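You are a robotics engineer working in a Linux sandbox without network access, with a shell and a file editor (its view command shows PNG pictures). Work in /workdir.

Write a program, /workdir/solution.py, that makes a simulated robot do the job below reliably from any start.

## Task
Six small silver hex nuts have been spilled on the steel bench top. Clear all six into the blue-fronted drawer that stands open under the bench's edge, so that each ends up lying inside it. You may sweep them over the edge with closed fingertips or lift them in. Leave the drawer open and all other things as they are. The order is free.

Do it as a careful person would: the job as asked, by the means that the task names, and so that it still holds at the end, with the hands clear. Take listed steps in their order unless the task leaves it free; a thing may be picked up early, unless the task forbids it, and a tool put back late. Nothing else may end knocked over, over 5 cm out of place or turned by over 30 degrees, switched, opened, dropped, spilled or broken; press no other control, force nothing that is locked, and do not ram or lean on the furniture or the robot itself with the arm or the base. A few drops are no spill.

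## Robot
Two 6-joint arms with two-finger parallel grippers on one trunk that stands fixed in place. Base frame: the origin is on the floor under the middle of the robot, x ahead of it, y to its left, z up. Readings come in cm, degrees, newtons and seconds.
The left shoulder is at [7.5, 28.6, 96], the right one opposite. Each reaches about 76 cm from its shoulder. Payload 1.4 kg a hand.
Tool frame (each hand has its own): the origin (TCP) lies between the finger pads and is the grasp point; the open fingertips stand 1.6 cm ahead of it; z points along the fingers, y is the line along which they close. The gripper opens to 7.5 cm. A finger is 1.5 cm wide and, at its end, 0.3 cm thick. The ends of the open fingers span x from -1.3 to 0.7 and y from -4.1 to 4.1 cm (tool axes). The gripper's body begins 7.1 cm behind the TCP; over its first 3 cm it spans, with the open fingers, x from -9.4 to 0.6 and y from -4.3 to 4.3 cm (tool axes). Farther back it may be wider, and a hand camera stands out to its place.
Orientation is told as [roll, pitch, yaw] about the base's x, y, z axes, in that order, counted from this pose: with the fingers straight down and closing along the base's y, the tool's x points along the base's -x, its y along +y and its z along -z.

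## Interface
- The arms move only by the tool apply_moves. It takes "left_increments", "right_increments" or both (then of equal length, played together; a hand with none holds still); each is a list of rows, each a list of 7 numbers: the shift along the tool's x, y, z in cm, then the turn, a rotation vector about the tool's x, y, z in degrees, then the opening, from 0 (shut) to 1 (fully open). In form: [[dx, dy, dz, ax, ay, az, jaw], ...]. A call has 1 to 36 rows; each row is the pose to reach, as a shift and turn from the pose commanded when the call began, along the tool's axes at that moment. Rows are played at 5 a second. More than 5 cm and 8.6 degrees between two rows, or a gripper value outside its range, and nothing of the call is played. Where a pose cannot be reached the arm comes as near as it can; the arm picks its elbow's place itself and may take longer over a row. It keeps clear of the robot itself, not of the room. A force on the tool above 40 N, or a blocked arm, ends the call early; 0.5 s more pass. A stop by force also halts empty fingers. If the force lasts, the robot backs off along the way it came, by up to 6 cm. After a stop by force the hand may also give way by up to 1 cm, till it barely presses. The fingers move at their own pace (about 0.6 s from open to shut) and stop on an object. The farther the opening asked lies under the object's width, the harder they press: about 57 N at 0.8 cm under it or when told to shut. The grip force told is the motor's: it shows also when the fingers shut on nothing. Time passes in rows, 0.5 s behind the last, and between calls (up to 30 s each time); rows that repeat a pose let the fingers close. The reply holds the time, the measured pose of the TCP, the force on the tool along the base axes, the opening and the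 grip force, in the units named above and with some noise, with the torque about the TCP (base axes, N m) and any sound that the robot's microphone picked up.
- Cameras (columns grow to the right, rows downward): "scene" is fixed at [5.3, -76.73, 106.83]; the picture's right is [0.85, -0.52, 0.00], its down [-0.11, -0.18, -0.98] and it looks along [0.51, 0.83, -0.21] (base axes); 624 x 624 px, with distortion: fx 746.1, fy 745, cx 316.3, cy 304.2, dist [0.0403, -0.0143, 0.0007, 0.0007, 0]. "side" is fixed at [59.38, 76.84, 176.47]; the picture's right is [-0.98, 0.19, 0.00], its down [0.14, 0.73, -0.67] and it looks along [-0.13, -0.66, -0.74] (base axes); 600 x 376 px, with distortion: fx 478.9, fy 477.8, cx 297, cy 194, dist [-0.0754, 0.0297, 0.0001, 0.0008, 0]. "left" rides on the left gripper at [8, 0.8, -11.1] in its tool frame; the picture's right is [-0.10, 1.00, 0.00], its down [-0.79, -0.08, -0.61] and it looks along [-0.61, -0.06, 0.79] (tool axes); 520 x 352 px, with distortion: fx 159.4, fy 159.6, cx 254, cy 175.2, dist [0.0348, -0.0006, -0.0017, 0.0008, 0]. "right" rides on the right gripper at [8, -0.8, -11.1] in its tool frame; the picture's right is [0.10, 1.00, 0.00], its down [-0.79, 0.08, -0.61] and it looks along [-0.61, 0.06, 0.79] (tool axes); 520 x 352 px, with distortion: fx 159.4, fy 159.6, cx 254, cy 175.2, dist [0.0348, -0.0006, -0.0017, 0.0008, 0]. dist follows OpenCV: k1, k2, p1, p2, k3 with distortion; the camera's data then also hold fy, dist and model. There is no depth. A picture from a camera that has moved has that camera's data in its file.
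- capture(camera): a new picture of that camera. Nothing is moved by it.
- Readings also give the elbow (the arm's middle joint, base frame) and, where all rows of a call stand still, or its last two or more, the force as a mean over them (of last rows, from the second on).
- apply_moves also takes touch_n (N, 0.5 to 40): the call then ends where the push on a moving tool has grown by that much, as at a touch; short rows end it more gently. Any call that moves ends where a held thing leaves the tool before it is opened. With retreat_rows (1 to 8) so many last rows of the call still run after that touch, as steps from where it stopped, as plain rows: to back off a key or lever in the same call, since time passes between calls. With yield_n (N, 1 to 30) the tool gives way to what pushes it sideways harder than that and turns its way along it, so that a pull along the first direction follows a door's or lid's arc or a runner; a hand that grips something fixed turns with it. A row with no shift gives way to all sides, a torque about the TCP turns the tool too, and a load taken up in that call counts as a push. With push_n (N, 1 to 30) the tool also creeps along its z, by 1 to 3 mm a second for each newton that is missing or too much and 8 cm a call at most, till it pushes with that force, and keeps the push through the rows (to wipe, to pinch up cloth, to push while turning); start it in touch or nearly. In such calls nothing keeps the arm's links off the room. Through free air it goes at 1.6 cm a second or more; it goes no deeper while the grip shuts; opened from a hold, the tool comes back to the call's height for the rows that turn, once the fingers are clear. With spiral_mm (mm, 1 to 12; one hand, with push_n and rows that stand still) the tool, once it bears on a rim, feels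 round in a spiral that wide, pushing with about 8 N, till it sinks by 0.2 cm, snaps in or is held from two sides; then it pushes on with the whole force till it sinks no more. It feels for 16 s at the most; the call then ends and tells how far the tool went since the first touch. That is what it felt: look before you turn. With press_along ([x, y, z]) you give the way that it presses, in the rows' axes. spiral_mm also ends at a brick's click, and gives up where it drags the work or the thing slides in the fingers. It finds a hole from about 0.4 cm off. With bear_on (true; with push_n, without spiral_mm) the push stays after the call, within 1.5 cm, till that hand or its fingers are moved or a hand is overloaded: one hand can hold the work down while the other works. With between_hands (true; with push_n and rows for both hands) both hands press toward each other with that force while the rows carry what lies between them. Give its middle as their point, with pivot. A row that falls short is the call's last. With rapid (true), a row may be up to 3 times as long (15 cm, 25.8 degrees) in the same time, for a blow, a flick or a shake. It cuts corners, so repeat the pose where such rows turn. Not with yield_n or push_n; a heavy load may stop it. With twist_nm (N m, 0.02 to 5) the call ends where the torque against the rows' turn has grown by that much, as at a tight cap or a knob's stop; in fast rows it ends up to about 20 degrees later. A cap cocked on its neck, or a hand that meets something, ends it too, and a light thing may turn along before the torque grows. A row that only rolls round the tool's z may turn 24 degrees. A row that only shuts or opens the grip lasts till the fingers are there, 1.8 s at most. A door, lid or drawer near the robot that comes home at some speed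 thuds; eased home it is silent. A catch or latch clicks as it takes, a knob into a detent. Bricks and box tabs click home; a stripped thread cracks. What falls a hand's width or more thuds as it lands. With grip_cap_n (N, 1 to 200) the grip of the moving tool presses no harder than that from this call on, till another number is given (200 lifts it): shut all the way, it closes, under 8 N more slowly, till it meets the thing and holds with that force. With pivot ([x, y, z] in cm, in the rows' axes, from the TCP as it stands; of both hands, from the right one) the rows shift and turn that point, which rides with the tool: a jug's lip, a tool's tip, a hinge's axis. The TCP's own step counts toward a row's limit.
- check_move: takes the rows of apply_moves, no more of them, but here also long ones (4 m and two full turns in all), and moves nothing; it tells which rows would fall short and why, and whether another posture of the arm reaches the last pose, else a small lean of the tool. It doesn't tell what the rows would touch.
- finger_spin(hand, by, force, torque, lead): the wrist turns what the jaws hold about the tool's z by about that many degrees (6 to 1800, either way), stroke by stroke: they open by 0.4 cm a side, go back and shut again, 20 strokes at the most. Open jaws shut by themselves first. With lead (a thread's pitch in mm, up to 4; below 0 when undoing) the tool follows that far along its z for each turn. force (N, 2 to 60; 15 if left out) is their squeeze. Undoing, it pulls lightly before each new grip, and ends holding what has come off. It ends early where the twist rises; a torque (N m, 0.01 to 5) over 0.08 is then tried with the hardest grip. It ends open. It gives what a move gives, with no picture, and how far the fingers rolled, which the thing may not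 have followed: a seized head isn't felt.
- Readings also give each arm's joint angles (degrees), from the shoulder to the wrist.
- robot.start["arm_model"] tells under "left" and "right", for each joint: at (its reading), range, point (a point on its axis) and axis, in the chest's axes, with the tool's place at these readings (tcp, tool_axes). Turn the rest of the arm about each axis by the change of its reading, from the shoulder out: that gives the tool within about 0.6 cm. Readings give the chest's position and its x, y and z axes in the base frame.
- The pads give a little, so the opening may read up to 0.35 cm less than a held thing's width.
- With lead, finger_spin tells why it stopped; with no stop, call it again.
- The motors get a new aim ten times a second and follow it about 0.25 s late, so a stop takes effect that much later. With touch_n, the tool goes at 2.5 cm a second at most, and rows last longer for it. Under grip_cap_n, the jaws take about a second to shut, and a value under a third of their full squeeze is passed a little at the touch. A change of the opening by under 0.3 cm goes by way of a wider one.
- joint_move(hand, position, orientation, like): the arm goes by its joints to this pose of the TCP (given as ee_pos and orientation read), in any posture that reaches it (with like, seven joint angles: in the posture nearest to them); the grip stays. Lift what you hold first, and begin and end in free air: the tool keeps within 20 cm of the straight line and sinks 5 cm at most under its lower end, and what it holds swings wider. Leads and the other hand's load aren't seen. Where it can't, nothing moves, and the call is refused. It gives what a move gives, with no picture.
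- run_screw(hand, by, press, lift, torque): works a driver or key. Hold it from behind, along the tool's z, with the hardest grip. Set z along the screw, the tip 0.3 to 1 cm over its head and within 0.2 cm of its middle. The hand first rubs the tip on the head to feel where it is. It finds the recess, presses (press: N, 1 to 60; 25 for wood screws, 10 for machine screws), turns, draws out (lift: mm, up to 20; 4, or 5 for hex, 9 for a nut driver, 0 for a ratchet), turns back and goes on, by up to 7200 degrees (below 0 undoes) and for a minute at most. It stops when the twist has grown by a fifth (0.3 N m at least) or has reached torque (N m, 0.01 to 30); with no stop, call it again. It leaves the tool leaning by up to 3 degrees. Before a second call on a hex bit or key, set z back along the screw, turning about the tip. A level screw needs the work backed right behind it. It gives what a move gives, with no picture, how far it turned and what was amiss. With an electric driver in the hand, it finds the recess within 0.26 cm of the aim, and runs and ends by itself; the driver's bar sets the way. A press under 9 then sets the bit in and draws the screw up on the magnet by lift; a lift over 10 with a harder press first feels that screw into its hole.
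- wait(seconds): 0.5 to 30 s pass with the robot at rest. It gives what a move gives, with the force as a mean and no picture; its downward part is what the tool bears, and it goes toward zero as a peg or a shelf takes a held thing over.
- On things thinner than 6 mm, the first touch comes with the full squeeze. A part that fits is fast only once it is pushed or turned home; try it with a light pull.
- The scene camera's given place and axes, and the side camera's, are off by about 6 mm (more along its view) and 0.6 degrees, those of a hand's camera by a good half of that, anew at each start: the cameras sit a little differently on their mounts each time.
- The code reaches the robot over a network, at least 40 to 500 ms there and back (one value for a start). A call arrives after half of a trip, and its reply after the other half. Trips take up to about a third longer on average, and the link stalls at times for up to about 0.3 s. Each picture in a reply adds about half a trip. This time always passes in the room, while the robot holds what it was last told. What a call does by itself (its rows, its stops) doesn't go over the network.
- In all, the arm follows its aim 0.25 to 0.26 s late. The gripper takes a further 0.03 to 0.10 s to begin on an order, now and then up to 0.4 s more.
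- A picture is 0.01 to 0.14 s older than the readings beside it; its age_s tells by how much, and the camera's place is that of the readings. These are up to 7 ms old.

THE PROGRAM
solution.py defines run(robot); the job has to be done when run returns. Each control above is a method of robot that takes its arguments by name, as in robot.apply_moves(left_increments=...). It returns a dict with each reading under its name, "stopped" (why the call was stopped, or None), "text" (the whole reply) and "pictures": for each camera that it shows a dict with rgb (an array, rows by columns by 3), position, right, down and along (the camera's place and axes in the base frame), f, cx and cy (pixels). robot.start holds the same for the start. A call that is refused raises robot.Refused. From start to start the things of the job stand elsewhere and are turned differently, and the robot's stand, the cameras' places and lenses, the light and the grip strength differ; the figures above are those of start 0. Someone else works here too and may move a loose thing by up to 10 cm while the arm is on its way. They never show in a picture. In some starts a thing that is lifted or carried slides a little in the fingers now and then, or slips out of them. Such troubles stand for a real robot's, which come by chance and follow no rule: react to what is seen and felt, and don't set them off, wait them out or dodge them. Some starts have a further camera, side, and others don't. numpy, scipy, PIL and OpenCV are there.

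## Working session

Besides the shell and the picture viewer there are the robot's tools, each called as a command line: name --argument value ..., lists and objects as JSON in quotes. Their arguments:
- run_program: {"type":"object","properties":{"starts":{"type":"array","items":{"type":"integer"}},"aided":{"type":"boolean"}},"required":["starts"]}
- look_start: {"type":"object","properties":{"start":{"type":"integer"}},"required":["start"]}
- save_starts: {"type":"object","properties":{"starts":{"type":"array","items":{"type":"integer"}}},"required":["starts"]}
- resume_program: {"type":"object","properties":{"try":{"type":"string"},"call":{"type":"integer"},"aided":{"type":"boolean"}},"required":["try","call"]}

Start 0 reads:
clock: 0.0
left_ee_pos: [26.33, 6.95, 98.39]
left_orientation: [0.7, 0.3, -0.1]
left_wrist_force: [0.6, -0.2, 0.5]
left_ft_torque: [0.04, 0.02, -0.01]
left_gripper_width: 7.49
left_grip_force: 0.1
left_joint angles: [43.1, 15.1, 0.0, 86.6, 79.0, 90.3, 43.0]
left_elbow: [12.51, 23.91, 121.5]
right_ee_pos: [27.67, -18.68, 103.4]
right_orientation: [0.8, -0.6, 0.1]
right_wrist_force: [0.2, -0.1, 0.9]
right_ft_torque: [0.03, 0.0, 0.02]
right_gripper_width: 7.49
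right_grip_force: 0.0
right_joint angles: [23.2, 3.0, 0.0, 89.1, 87.1, 89.5, 23.1]
right_elbow: [9.09, -28.72, 122.41]
chest position: [0.02, 0.01, 96.0]
chest axes: [[1.0, -0.0002, 0.0], [0.0002, 1.0, 0.0], [0.0, 0.0, 1.0]]
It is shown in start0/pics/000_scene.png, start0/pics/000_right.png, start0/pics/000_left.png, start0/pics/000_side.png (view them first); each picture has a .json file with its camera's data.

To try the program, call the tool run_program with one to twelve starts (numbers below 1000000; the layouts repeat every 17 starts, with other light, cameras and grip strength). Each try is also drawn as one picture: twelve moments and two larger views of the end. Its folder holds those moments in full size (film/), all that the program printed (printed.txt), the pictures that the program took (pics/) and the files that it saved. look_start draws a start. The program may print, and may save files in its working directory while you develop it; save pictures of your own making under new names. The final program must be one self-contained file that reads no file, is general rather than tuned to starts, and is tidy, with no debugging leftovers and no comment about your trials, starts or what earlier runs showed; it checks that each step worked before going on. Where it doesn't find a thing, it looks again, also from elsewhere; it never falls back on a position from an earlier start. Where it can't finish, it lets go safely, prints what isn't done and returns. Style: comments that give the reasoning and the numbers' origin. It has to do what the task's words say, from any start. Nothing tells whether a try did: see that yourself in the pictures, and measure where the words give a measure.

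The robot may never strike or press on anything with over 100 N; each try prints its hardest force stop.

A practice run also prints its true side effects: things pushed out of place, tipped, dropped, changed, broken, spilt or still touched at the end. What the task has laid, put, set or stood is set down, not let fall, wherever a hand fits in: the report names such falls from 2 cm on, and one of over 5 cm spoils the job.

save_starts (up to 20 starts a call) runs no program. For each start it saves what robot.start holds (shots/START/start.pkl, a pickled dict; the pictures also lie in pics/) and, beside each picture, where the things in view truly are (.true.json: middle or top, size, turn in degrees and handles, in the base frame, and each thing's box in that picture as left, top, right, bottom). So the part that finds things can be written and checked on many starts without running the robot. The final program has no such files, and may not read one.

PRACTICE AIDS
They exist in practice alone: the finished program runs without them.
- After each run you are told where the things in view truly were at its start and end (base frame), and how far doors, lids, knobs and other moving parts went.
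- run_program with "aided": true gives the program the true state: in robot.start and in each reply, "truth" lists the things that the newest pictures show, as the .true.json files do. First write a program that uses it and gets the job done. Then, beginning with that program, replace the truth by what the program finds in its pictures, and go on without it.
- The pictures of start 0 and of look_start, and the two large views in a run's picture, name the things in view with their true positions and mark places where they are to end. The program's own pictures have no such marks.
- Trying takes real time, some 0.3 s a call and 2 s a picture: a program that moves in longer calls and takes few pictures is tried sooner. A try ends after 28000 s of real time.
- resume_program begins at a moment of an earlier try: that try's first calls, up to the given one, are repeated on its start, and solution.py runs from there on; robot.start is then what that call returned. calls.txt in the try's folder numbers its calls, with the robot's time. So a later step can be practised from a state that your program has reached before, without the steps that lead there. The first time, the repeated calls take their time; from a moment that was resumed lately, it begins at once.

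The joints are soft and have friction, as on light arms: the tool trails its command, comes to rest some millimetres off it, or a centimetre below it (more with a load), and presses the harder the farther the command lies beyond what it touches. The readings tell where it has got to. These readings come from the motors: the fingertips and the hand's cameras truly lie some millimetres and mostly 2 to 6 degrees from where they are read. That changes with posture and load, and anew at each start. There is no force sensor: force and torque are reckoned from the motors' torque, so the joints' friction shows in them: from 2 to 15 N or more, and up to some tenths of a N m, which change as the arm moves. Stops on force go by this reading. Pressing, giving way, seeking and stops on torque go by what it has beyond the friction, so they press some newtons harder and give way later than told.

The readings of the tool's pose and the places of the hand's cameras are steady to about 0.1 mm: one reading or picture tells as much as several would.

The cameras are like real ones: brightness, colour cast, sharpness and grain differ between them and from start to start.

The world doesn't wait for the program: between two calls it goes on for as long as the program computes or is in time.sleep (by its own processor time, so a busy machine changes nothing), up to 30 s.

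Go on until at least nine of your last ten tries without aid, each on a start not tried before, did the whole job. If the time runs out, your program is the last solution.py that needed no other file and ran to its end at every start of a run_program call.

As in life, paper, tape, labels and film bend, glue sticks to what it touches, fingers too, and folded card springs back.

```bash
cd /workdir && ls -laR . | head -50 && cat start0/pics/*.json
```

```text
.:
total 16
drwxr-xr-x  4 agent agent 4096 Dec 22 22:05 .
drwxr-xr-x 22 root  root  4096 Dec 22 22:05 ..
drwxr-xr-x  2 agent agent 4096 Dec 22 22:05 pics
drwxr-xr-x  3 agent agent 4096 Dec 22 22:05 start0

./pics:
total 8
drwxr-xr-x 2 agent agent 4096 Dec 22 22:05 .
drwxr-xr-x 4 agent agent 4096 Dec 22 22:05 ..

./start0:
total 12
drwxr-xr-x 3 agent agent 4096 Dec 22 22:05 .
drwxr-xr-x 4 agent agent 4096 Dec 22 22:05 ..
drwxr-xr-x 2 agent agent 4096 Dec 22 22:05 pics

./start0/pics:
total 1424
drwxr-xr-x 2 agent agent   4096 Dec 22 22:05 .
drwxr-xr-x 3 agent agent   4096 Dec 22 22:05 ..
-rw-r--r-- 1 agent agent    273 Jan  1  1970 000_left.json
-rw-r--r-- 1 agent agent 249627 Jan  1  1970 000_left.png
-rw-r--r-- 1 agent agent    275 Jan  1  1970 000_right.json
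-rw-r--r-- 1 agent agent 258173 Jan  1  1970 000_right.png
-rw-r--r-- 1 agent agent    272 Jan  1  1970 000_scene.json
-rw-r--r-- 1 agent agent 626105 Jan  1  1970 000_scene.png
-rw-r--r-- 1 agent agent    272 Jan  1  1970 000_side.json
-rw-r--r-- 1 agent agent 292058 Jan  1  1970 000_side.png
{"position": [18.39, 7.62, 109.4], "right": [0.1003, 0.9948, 0.012], "down": [0.7901, -0.0869, 0.6068], "along": [0.6047, -0.0513, -0.7948], "f": 159.4, "cx": 254.0, "cy": 175.2, "fy": 159.6, "dist": [0.0348, -0.0006, -0.0017, 0.0008, 0], "model": "radial", "age_s": 0.087}{"position": [19.49, -19.62, 114.36], "right": [-0.0987, 0.995, 0.0129], "down": [0.7811, 0.0695, 0.6206], "along": [0.6166, 0.0713, -0.7841], "f": 159.4, "cx": 254.0, "cy": 175.2, "fy": 159.6, "dist": [0.0348, -0.0006, -0.0017, 0.0008, 0], "model": "radial", "age_s": 0.098}{"position": [5.3, -76.73, 106.83], "right": [0.8531, -0.5218, 0.0], "down": [-0.1091, -0.1783, -0.9779], "along": [0.5102, 0.8342, -0.209], "f": 746.1, "cx": 316.3, "cy": 304.2, "fy": 745.0, "dist": [0.0403, -0.0143, 0.0007, 0.0007, 0], "model": "radial", "age_s": 0.104}{"position": [59.38, 76.84, 176.47], "right": [-0.982, 0.1888, 0.0], "down": [0.1398, 0.727, -0.6722], "along": [-0.1269, -0.6601, -0.7404], "f": 478.9, "cx": 297.0, "cy": 194.0, "fy": 477.8, "dist": [-0.0754, 0.0297, 0.0001, 0.0008, 0], "model": "radial", "age_s": 0.081}
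```

View /workdir/start0/pics/000_scene.png

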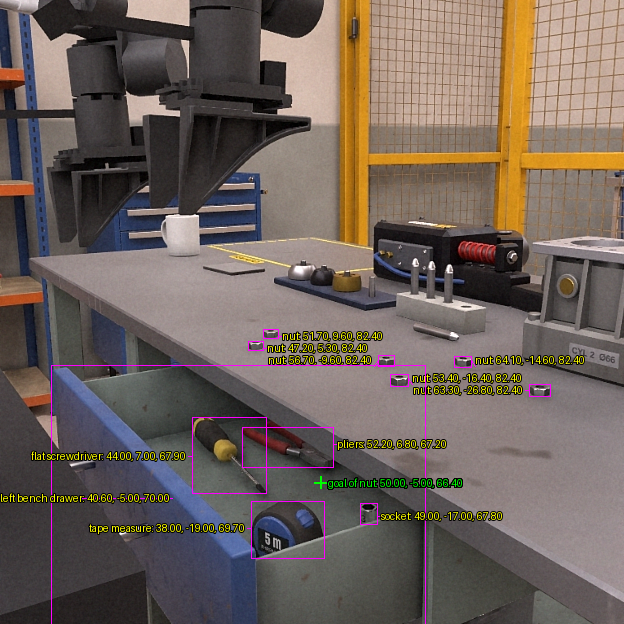

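View /workdir/start0/pics/000_right.png

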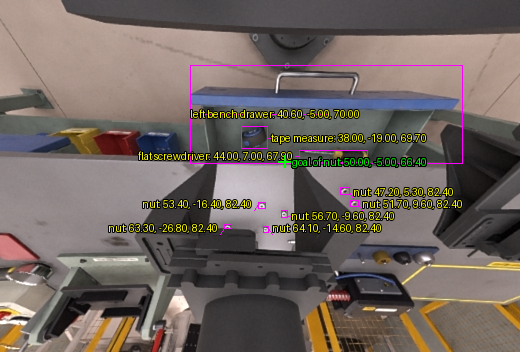

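View /workdir/start0/pics/000_left.png

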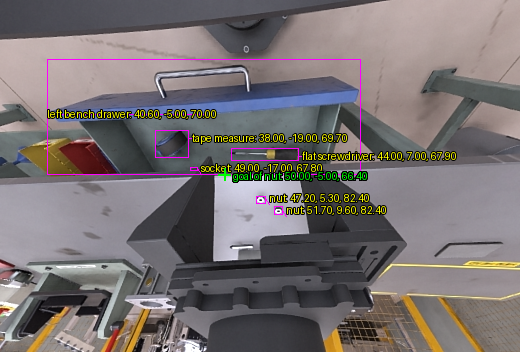

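View /workdir/start0/pics/000_side.png

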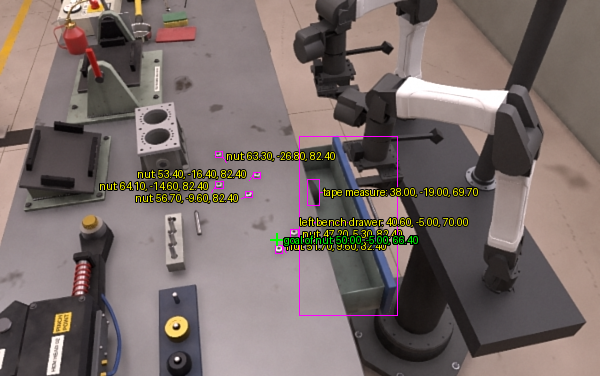

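save_starts --starts '[0,1,2,3,4,5,6,7,8,9,10,11,12,13,14,15,16]'

```text
shots/0: start.pkl, pics/000_scene.true.json, pics/000_right.true.json, pics/000_left.true.json, pics/000_side.true.json
shots/1: start.pkl, pics/000_scene.true.json, pics/000_right.true.json, pics/000_left.true.json, pics/000_side.true.json
shots/2: start.pkl, pics/000_scene.true.json, pics/000_right.true.json, pics/000_left.true.json, pics/000_side.true.json
shots/3: start.pkl, pics/000_scene.true.json, pics/000_right.true.json, pics/000_left.true.json, pics/000_side.true.json
shots/4: start.pkl, pics/000_scene.true.json, pics/000_right.true.json, pics/000_left.true.json, pics/000_side.true.json
shots/5: start.pkl, pics/000_scene.true.json, pics/000_right.true.json, pics/000_left.true.json, pics/000_side.true.json
shots/6: start.pkl, pics/000_scene.true.json, pics/000_right.true.json, pics/000_left.true.json, pics/000_side.true.json
shots/7: start.pkl, pics/000_scene.true.json, pics/000_right.true.json, pics/000_left.true.json, pics/000_side.true.json
shots/8: start.pkl, pics/000_scene.true.json, pics/000_right.true.json, pics/000_left.true.json, pics/000_side.true.json
shots/9: start.pkl, pics/000_scene.true.json, pics/000_right.true.json, pics/000_left.true.json, pics/000_side.true.json
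shots/10: start.pkl, pics/000_scene.true.json, pics/000_right.true.json, pics/000_left.true.json, pics/000_side.true.json
shots/11: start.pkl, pics/000_scene.true.json, pics/000_right.true.json, pics/000_left.true.json, pics/000_side.true.json
shots/12: start.pkl, pics/000_scene.true.json, pics/000_right.true.json, pics/000_left.true.json, pics/000_side.true.json
shots/13: start.pkl, pics/000_scene.true.json, pics/000_right.true.json, pics/000_left.true.json, pics/000_side.true.json
shots/14: start.pkl, pics/000_scene.true.json, pics/000_right.true.json, pics/000_left.true.json, pics/000_side.true.json
shots/15: start.pkl, pics/000_scene.true.json, pics/000_right.true.json, pics/000_left.true.json, pics/000_side.true.json
shots/16: start.pkl, pics/000_scene.true.json, pics/000_right.true.json, pics/000_left.true.json, pics/000_side.true.json
```

```bash
cd /workdir && nproc && free -g && python3 -c "
import sys, numpy, scipy, cv2, PIL
print(sys.version, numpy.__version__, scipy.__version__, cv2.__version__, PIL.__version__)"; pip list 2>/dev/null; which gcc g++
```

```text
2
               total        used        free      shared  buff/cache   available
Mem:               3           0           3           0           0           3
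Swap:              0           0           0
3.13.15 (main, Aug  5 2026, 12:25:43) [GCC 15.3.0] 2.3.5 1.16.1 4.12.0 12.3.0which: no gcc in (/usr/local/sbin:/usr/local/bin:/usr/sbin:/usr/bin:/sbin:/bin)
which: no g++ in (/usr/local/sbin:/usr/local/bin:/usr/sbin:/usr/bin:/sbin:/bin)
```

```bash
cd /workdir && ls shots/0 shots/0/pics; cat shots/0/pics/000_scene.true.json; echo; cat shots/0/pics/000_side.true.json; echo; python3 -c "
import pickle, numpy as np, pprint
s=pickle.load(open('shots/0/start.pkl','rb'))
for k,v in s.items():
    if k=='pictures':
        for c,p in v.items():
            print(c,{a:(b.shape if hasattr(b,'shape') else b) for a,b in p.items()})
    else:
        print(k,':',v)
"
```

```text
shots/0:
pics
start.pkl

shots/0/pics:
000_left.json
000_left.png
000_left.true.json
000_right.json
000_right.png
000_right.true.json
000_scene.json
000_scene.png
000_scene.true.json
000_side.json
000_side.png
000_side.true.json
{"time_s": 0.0, "things": [{"name": "nut", "centre": [64.1, -14.6, 82.4], "size": [1.9, 1.6, 0.8], "yaw": 67.0, "tilt": 0, "foot_top_z": [82.0, 82.8], "box": [454, 356, 471, 367]}, {"name": "left bench drawer", "top": [50.0, -5.0, 66.4], "size": [50.0, 40.0], "yaw": -90.0}, {"name": "nut", "centre": [63.3, -26.8, 82.4], "size": [1.9, 1.6, 0.8], "yaw": 128.0, "tilt": 0, "foot_top_z": [82.0, 82.8], "box": [529, 384, 550, 396]}, {"name": "nut", "centre": [53.4, -16.4, 82.4], "size": [1.9, 1.6, 0.8], "yaw": 39.0, "tilt": 0, "foot_top_z": [82.0, 82.8], "box": [390, 374, 408, 386]}, {"name": "nut", "centre": [56.7, -9.6, 82.4], "size": [1.9, 1.6, 0.8], "yaw": -60.0, "tilt": 0, "foot_top_z": [82.0, 82.8], "box": [378, 355, 394, 366]}, {"name": "nut", "centre": [47.2, 5.3, 82.4], "size": [1.9, 1.6, 0.8], "yaw": 145.0, "tilt": 0, "foot_top_z": [82.0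, 82.8], "box": [248, 341, 263, 350]}, {"name": "nut", "centre": [51.7, 9.6, 82.4], "size": [1.9, 1.6, 0.8], "yaw": 152.0, "tilt": 0, "foot_top_z": [82.0, 82.8], "box": [263, 329, 278, 338]}, {"name": "left bench drawer", "centre": [40.6, -5.0, 70.0], "handles": [[22.0, -5.0, 72.0]], "moves": "slides", "axis": [-1.0, 0.0, 0.0], "now": 16.0, "shut_open": [0.0, 38.0], "box": [51, 365, 425, 626]}, {"name": "tape measure", "centre": [38.0, -19.0, 69.7], "size": [7.2, 3.2, 6.7], "yaw": -70.0, "tilt": 1, "foot_top_z": [66.4, 73.1], "box": [251, 501, 324, 558]}, {"name": "flat screwdriver", "centre": [44.0, 7.0, 67.9], "size": [21.4, 3.4, 3.1], "yaw": -93.0, "tilt": 0, "foot_top_z": [66.4, 69.5], "handles": [[44.3, 13.0, 67.9]], "box": [192, 417, 266, 493]}, {"name": "pliers", "centre": [52.2, 6.8, 67.2], "size": [17.3, 4.0, 1.6], "yaw": -85.0, "tilt": 1, "foot_top_z": [66.2, 68.1], "handles": [[52.7, 10.9, 67.1]], "box": [242, 427, 333, 467]}, {"name": "socket", "centre": [49.0, -17.0, 67.8], "size": [1.9, 1.8, 2.8], "yaw": -90.0, "tilt": 0, "foot_top_z": [66.4, 69.2], "box": [360, 503, 377, 524]}]}
{"time_s": 0.0, "things": [{"name": "nut", "centre": [64.1, -14.6, 82.4], "size": [1.9, 1.6, 0.8], "yaw": 67.0, "tilt": 0, "foot_top_z": [82.0, 82.8], "box": [215, 181, 223, 188]}, {"name": "left bench drawer", "top": [50.0, -5.0, 66.4], "size": [50.0, 40.0], "yaw": -90.0}, {"name": "nut", "centre": [63.3, -26.8, 82.4], "size": [1.9, 1.6, 0.8], "yaw": 128.0, "tilt": 0, "foot_top_z": [82.0, 82.8], "box": [215, 151, 222, 157]}, {"name": "nut", "centre": [53.4, -16.4, 82.4], "size": [1.9, 1.6, 0.8], "yaw": 39.0, "tilt": 0, "foot_top_z": [82.0, 82.8], "box": [253, 172, 260, 178]}, {"name": "nut", "centre": [56.7, -9.6, 82.4], "size": [1.9, 1.6, 0.8], "yaw": -60.0, "tilt": 0, "foot_top_z":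 [82.0, 82.8], "box": [245, 191, 252, 197]}, {"name": "nut", "centre": [47.2, 5.3, 82.4], "size": [1.9, 1.6, 0.8], "yaw": 145.0, "tilt": 0, "foot_top_z": [82.0, 82.8], "box": [290, 229, 298, 237]}, {"name": "nut", "centre": [51.7, 9.6, 82.4], "size": [1.9, 1.6, 0.8], "yaw": 152.0, "tilt": 0, "foot_top_z": [82.0, 82.8], "box": [275, 245, 282, 253]}, {"name": "left bench drawer", "centre": [40.6, -5.0, 70.0], "handles": [[22.0, -5.0, 72.0]], "moves": "slides", "axis": [-1.0, 0.0, 0.0], "now": 16.0, "shut_open": [0.0, 38.0], "box": [299, 136, 397, 315]}, {"name": "tape measure", "centre": [38.0, -19.0, 69.7], "size": [7.2, 3.2, 6.7], "yaw": -70.0, "tilt": 1, "foot_top_z": [66.4, 73.1], "box": [307, 179, 319, 205]}, {"name": "flat screwdriver", "centre": [44.0, 7.0, 67.9], "size": [21.4, 3.4, 3.1], "yaw": -93.0, "tilt": 0, "foot_top_z": [66.4, 69.5], "handles": [[44.3, 13.0, 67.9]]}, {"name": "pliers", "centre": [52.2, 6.8, 67.2], "size": [17.3, 4.0, 1.6], "yaw": -85.0, "tilt": 1, "foot_top_z": [66.2, 68.1], "handles": [[52.7, 10.9, 67.1]]}, {"name": "socket", "centre": [49.0, -17.0, 67.8], "size": [1.9, 1.8, 2.8], "yaw": -90.0, "tilt": 0, "foot_top_z": [66.4, 69.2]}]}
stopped : None
text : clock: 0.0
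left_ee_pos: [26.33, 6.95, 98.39]
left_orientation: [0.7, 0.3, -0.1]
left_wrist_force: [0.6, -0.2, 0.5]
left_ft_torque: [0.04, 0.02, -0.01]
left_gripper_width: 7.49
left_grip_force: 0.1
left_joint angles: [43.1, 15.1, 0.0, 86.6, 79.0, 90.3, 43.0]
left_elbow: [12.51, 23.91, 121.5]
right_ee_pos: [27.67, -18.68, 103.4]
right_orientation: [0.8, -0.6, 0.1]
right_wrist_force: [0.2, -0.1, 0.9]
right_ft_torque: [0.03, 0.0, 0.02]
right_gripper_width: 7.49
right_grip_force: 0.0
right_joint angles: [23.2, 3.0, 0.0, 89.1, 87.1, 89.5, 23.1]
right_elbow: [9.09, -28.72, 122.41]
chest position: [0.02, 0.01, 96.0]
chest axes: [[1.0, -0.0002, 0.0], [0.0002, 1.0, 0.0], [0.0, 0.0, 1.0]]
clock : 0.0
left_ee_pos : [26.33, 6.95, 98.39]
left_orientation : [0.7, 0.3, -0.1]
left_wrist_force : [0.6, -0.2, 0.5]
left_ft_torque : [0.04, 0.02, -0.01]
left_gripper_width : 7.49
left_grip_force : 0.1
left_joint angles : [43.1, 15.1, 0.0, 86.6, 79.0, 90.3, 43.0]
left_elbow : [12.51, 23.91, 121.5]
right_ee_pos : [27.67, -18.68, 103.4]
right_orientation : [0.8, -0.6, 0.1]
right_wrist_force : [0.2, -0.1, 0.9]
right_ft_torque : [0.03, 0.0, 0.02]
right_gripper_width : 7.49
right_grip_force : 0.0
right_joint angles : [23.2, 3.0, 0.0, 89.1, 87.1, 89.5, 23.1]
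right_elbow : [9.09, -28.72, 122.41]
chest position : [0.02, 0.01, 96.0]
chest axes : [[1.0, -0.0002, 0.0], [0.0002, 1.0, 0.0], [0.0, 0.0, 1.0]]
scene {'position': (3,), 'right': (3,), 'down': (3,), 'along': (3,), 'f': 746.1, 'cx': 316.3, 'cy': 304.2, 'fy': 745.0, 'dist': (5,), 'model': 'radial', 'age_s': 0.104, 'rgb': (624, 624, 3)}
right {'position': (3,), 'right': (3,), 'down': (3,), 'along': (3,), 'f': 159.4, 'cx': 254.0, 'cy': 175.2, 'fy': 159.6, 'dist': (5,), 'model': 'radial', 'age_s': 0.098, 'rgb': (352, 520, 3)}
left {'position': (3,), 'right': (3,), 'down': (3,), 'along': (3,), 'f': 159.4, 'cx': 254.0, 'cy': 175.2, 'fy': 159.6, 'dist': (5,), 'model': 'radial', 'age_s': 0.087, 'rgb': (352, 520, 3)}
side {'position': (3,), 'right': (3,), 'down': (3,), 'along': (3,), 'f': 478.9, 'cx': 297.0, 'cy': 194.0, 'fy': 477.8, 'dist': (5,), 'model': 'radial', 'age_s': 0.081, 'rgb': (376, 600, 3)}
arm_model : {'left': {'at': [43.15, 15.14, 0.0, 86.56, 79.01, 90.32, 43.03], 'range': [[-148.0, 173.0], [-88.0, 118.0], [0.0, 0.0], [2.0, 175.0], [-88.0, 88.0], [2.0, 178.0], [-118.0, 118.0]], 'point': [[6.0, 30.0, -4.09], [7.46, 28.63, 0.0], [7.46, 28.63, 0.0], [12.49, 23.92, 25.48], [30.88, 6.68, 26.39], [33.7, 4.04, 18.95], [30.8, 6.79, 15.47]], 'axis': [[0.0, 0.0, -1.0], [0.6839, 0.7296, 0.0], [0.0, 0.0, 0.0], [0.6839, 0.7296, 0.0], [0.6839, 0.7296, 0.0], [0.7296, -0.6838, -0.0123], [0.0051, -0.0125, 0.9999]], 'slides': [False, False, False, False, False, False, False], 'tcp': [26.33, 6.96, 2.39], 'tool_axes': [[-1.0, 0.002, 0.0052], [0.0021, 0.9999, 0.0125], [-0.0051, 0.0125, -0.9999]]}, 'right': {'at': [23.21, 2.98, 0.0, 89.1, 87.1, 89.5, 23.1], 'range': [[-148.0, 173.0], [-88.0, 118.0], [0.0, 0.0], [2.0, 175.0], [-88.0, 88.0], [2.0, 178.0], [-118.0, 118.0]], 'point': [[6.0,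 -30.0, -4.09], [7.84, -29.21, 0.0], [7.84, -29.21, 0.0], [9.1, -28.67, 26.36], [31.8, -18.94, 31.47], [35.53, -17.34, 24.13], [31.93, -18.85, 20.54]], 'axis': [[0.0, 0.0, 1.0], [-0.3941, 0.9191, 0.0], [0.0, 0.0, 0.0], [-0.3941, 0.9191, 0.0], [-0.3941, 0.9191, 0.0], [-0.919, -0.394, -0.0143], [0.0097, 0.0136, -0.9999]], 'slides': [False, False, False, False, False, False, False], 'tcp': [27.66, -18.68, 7.4], 'tool_axes': [[-1.0, -0.0018, -0.0098], [-0.002, 0.9999, 0.0136], [0.0097, 0.0136, -0.9999]]}}
```

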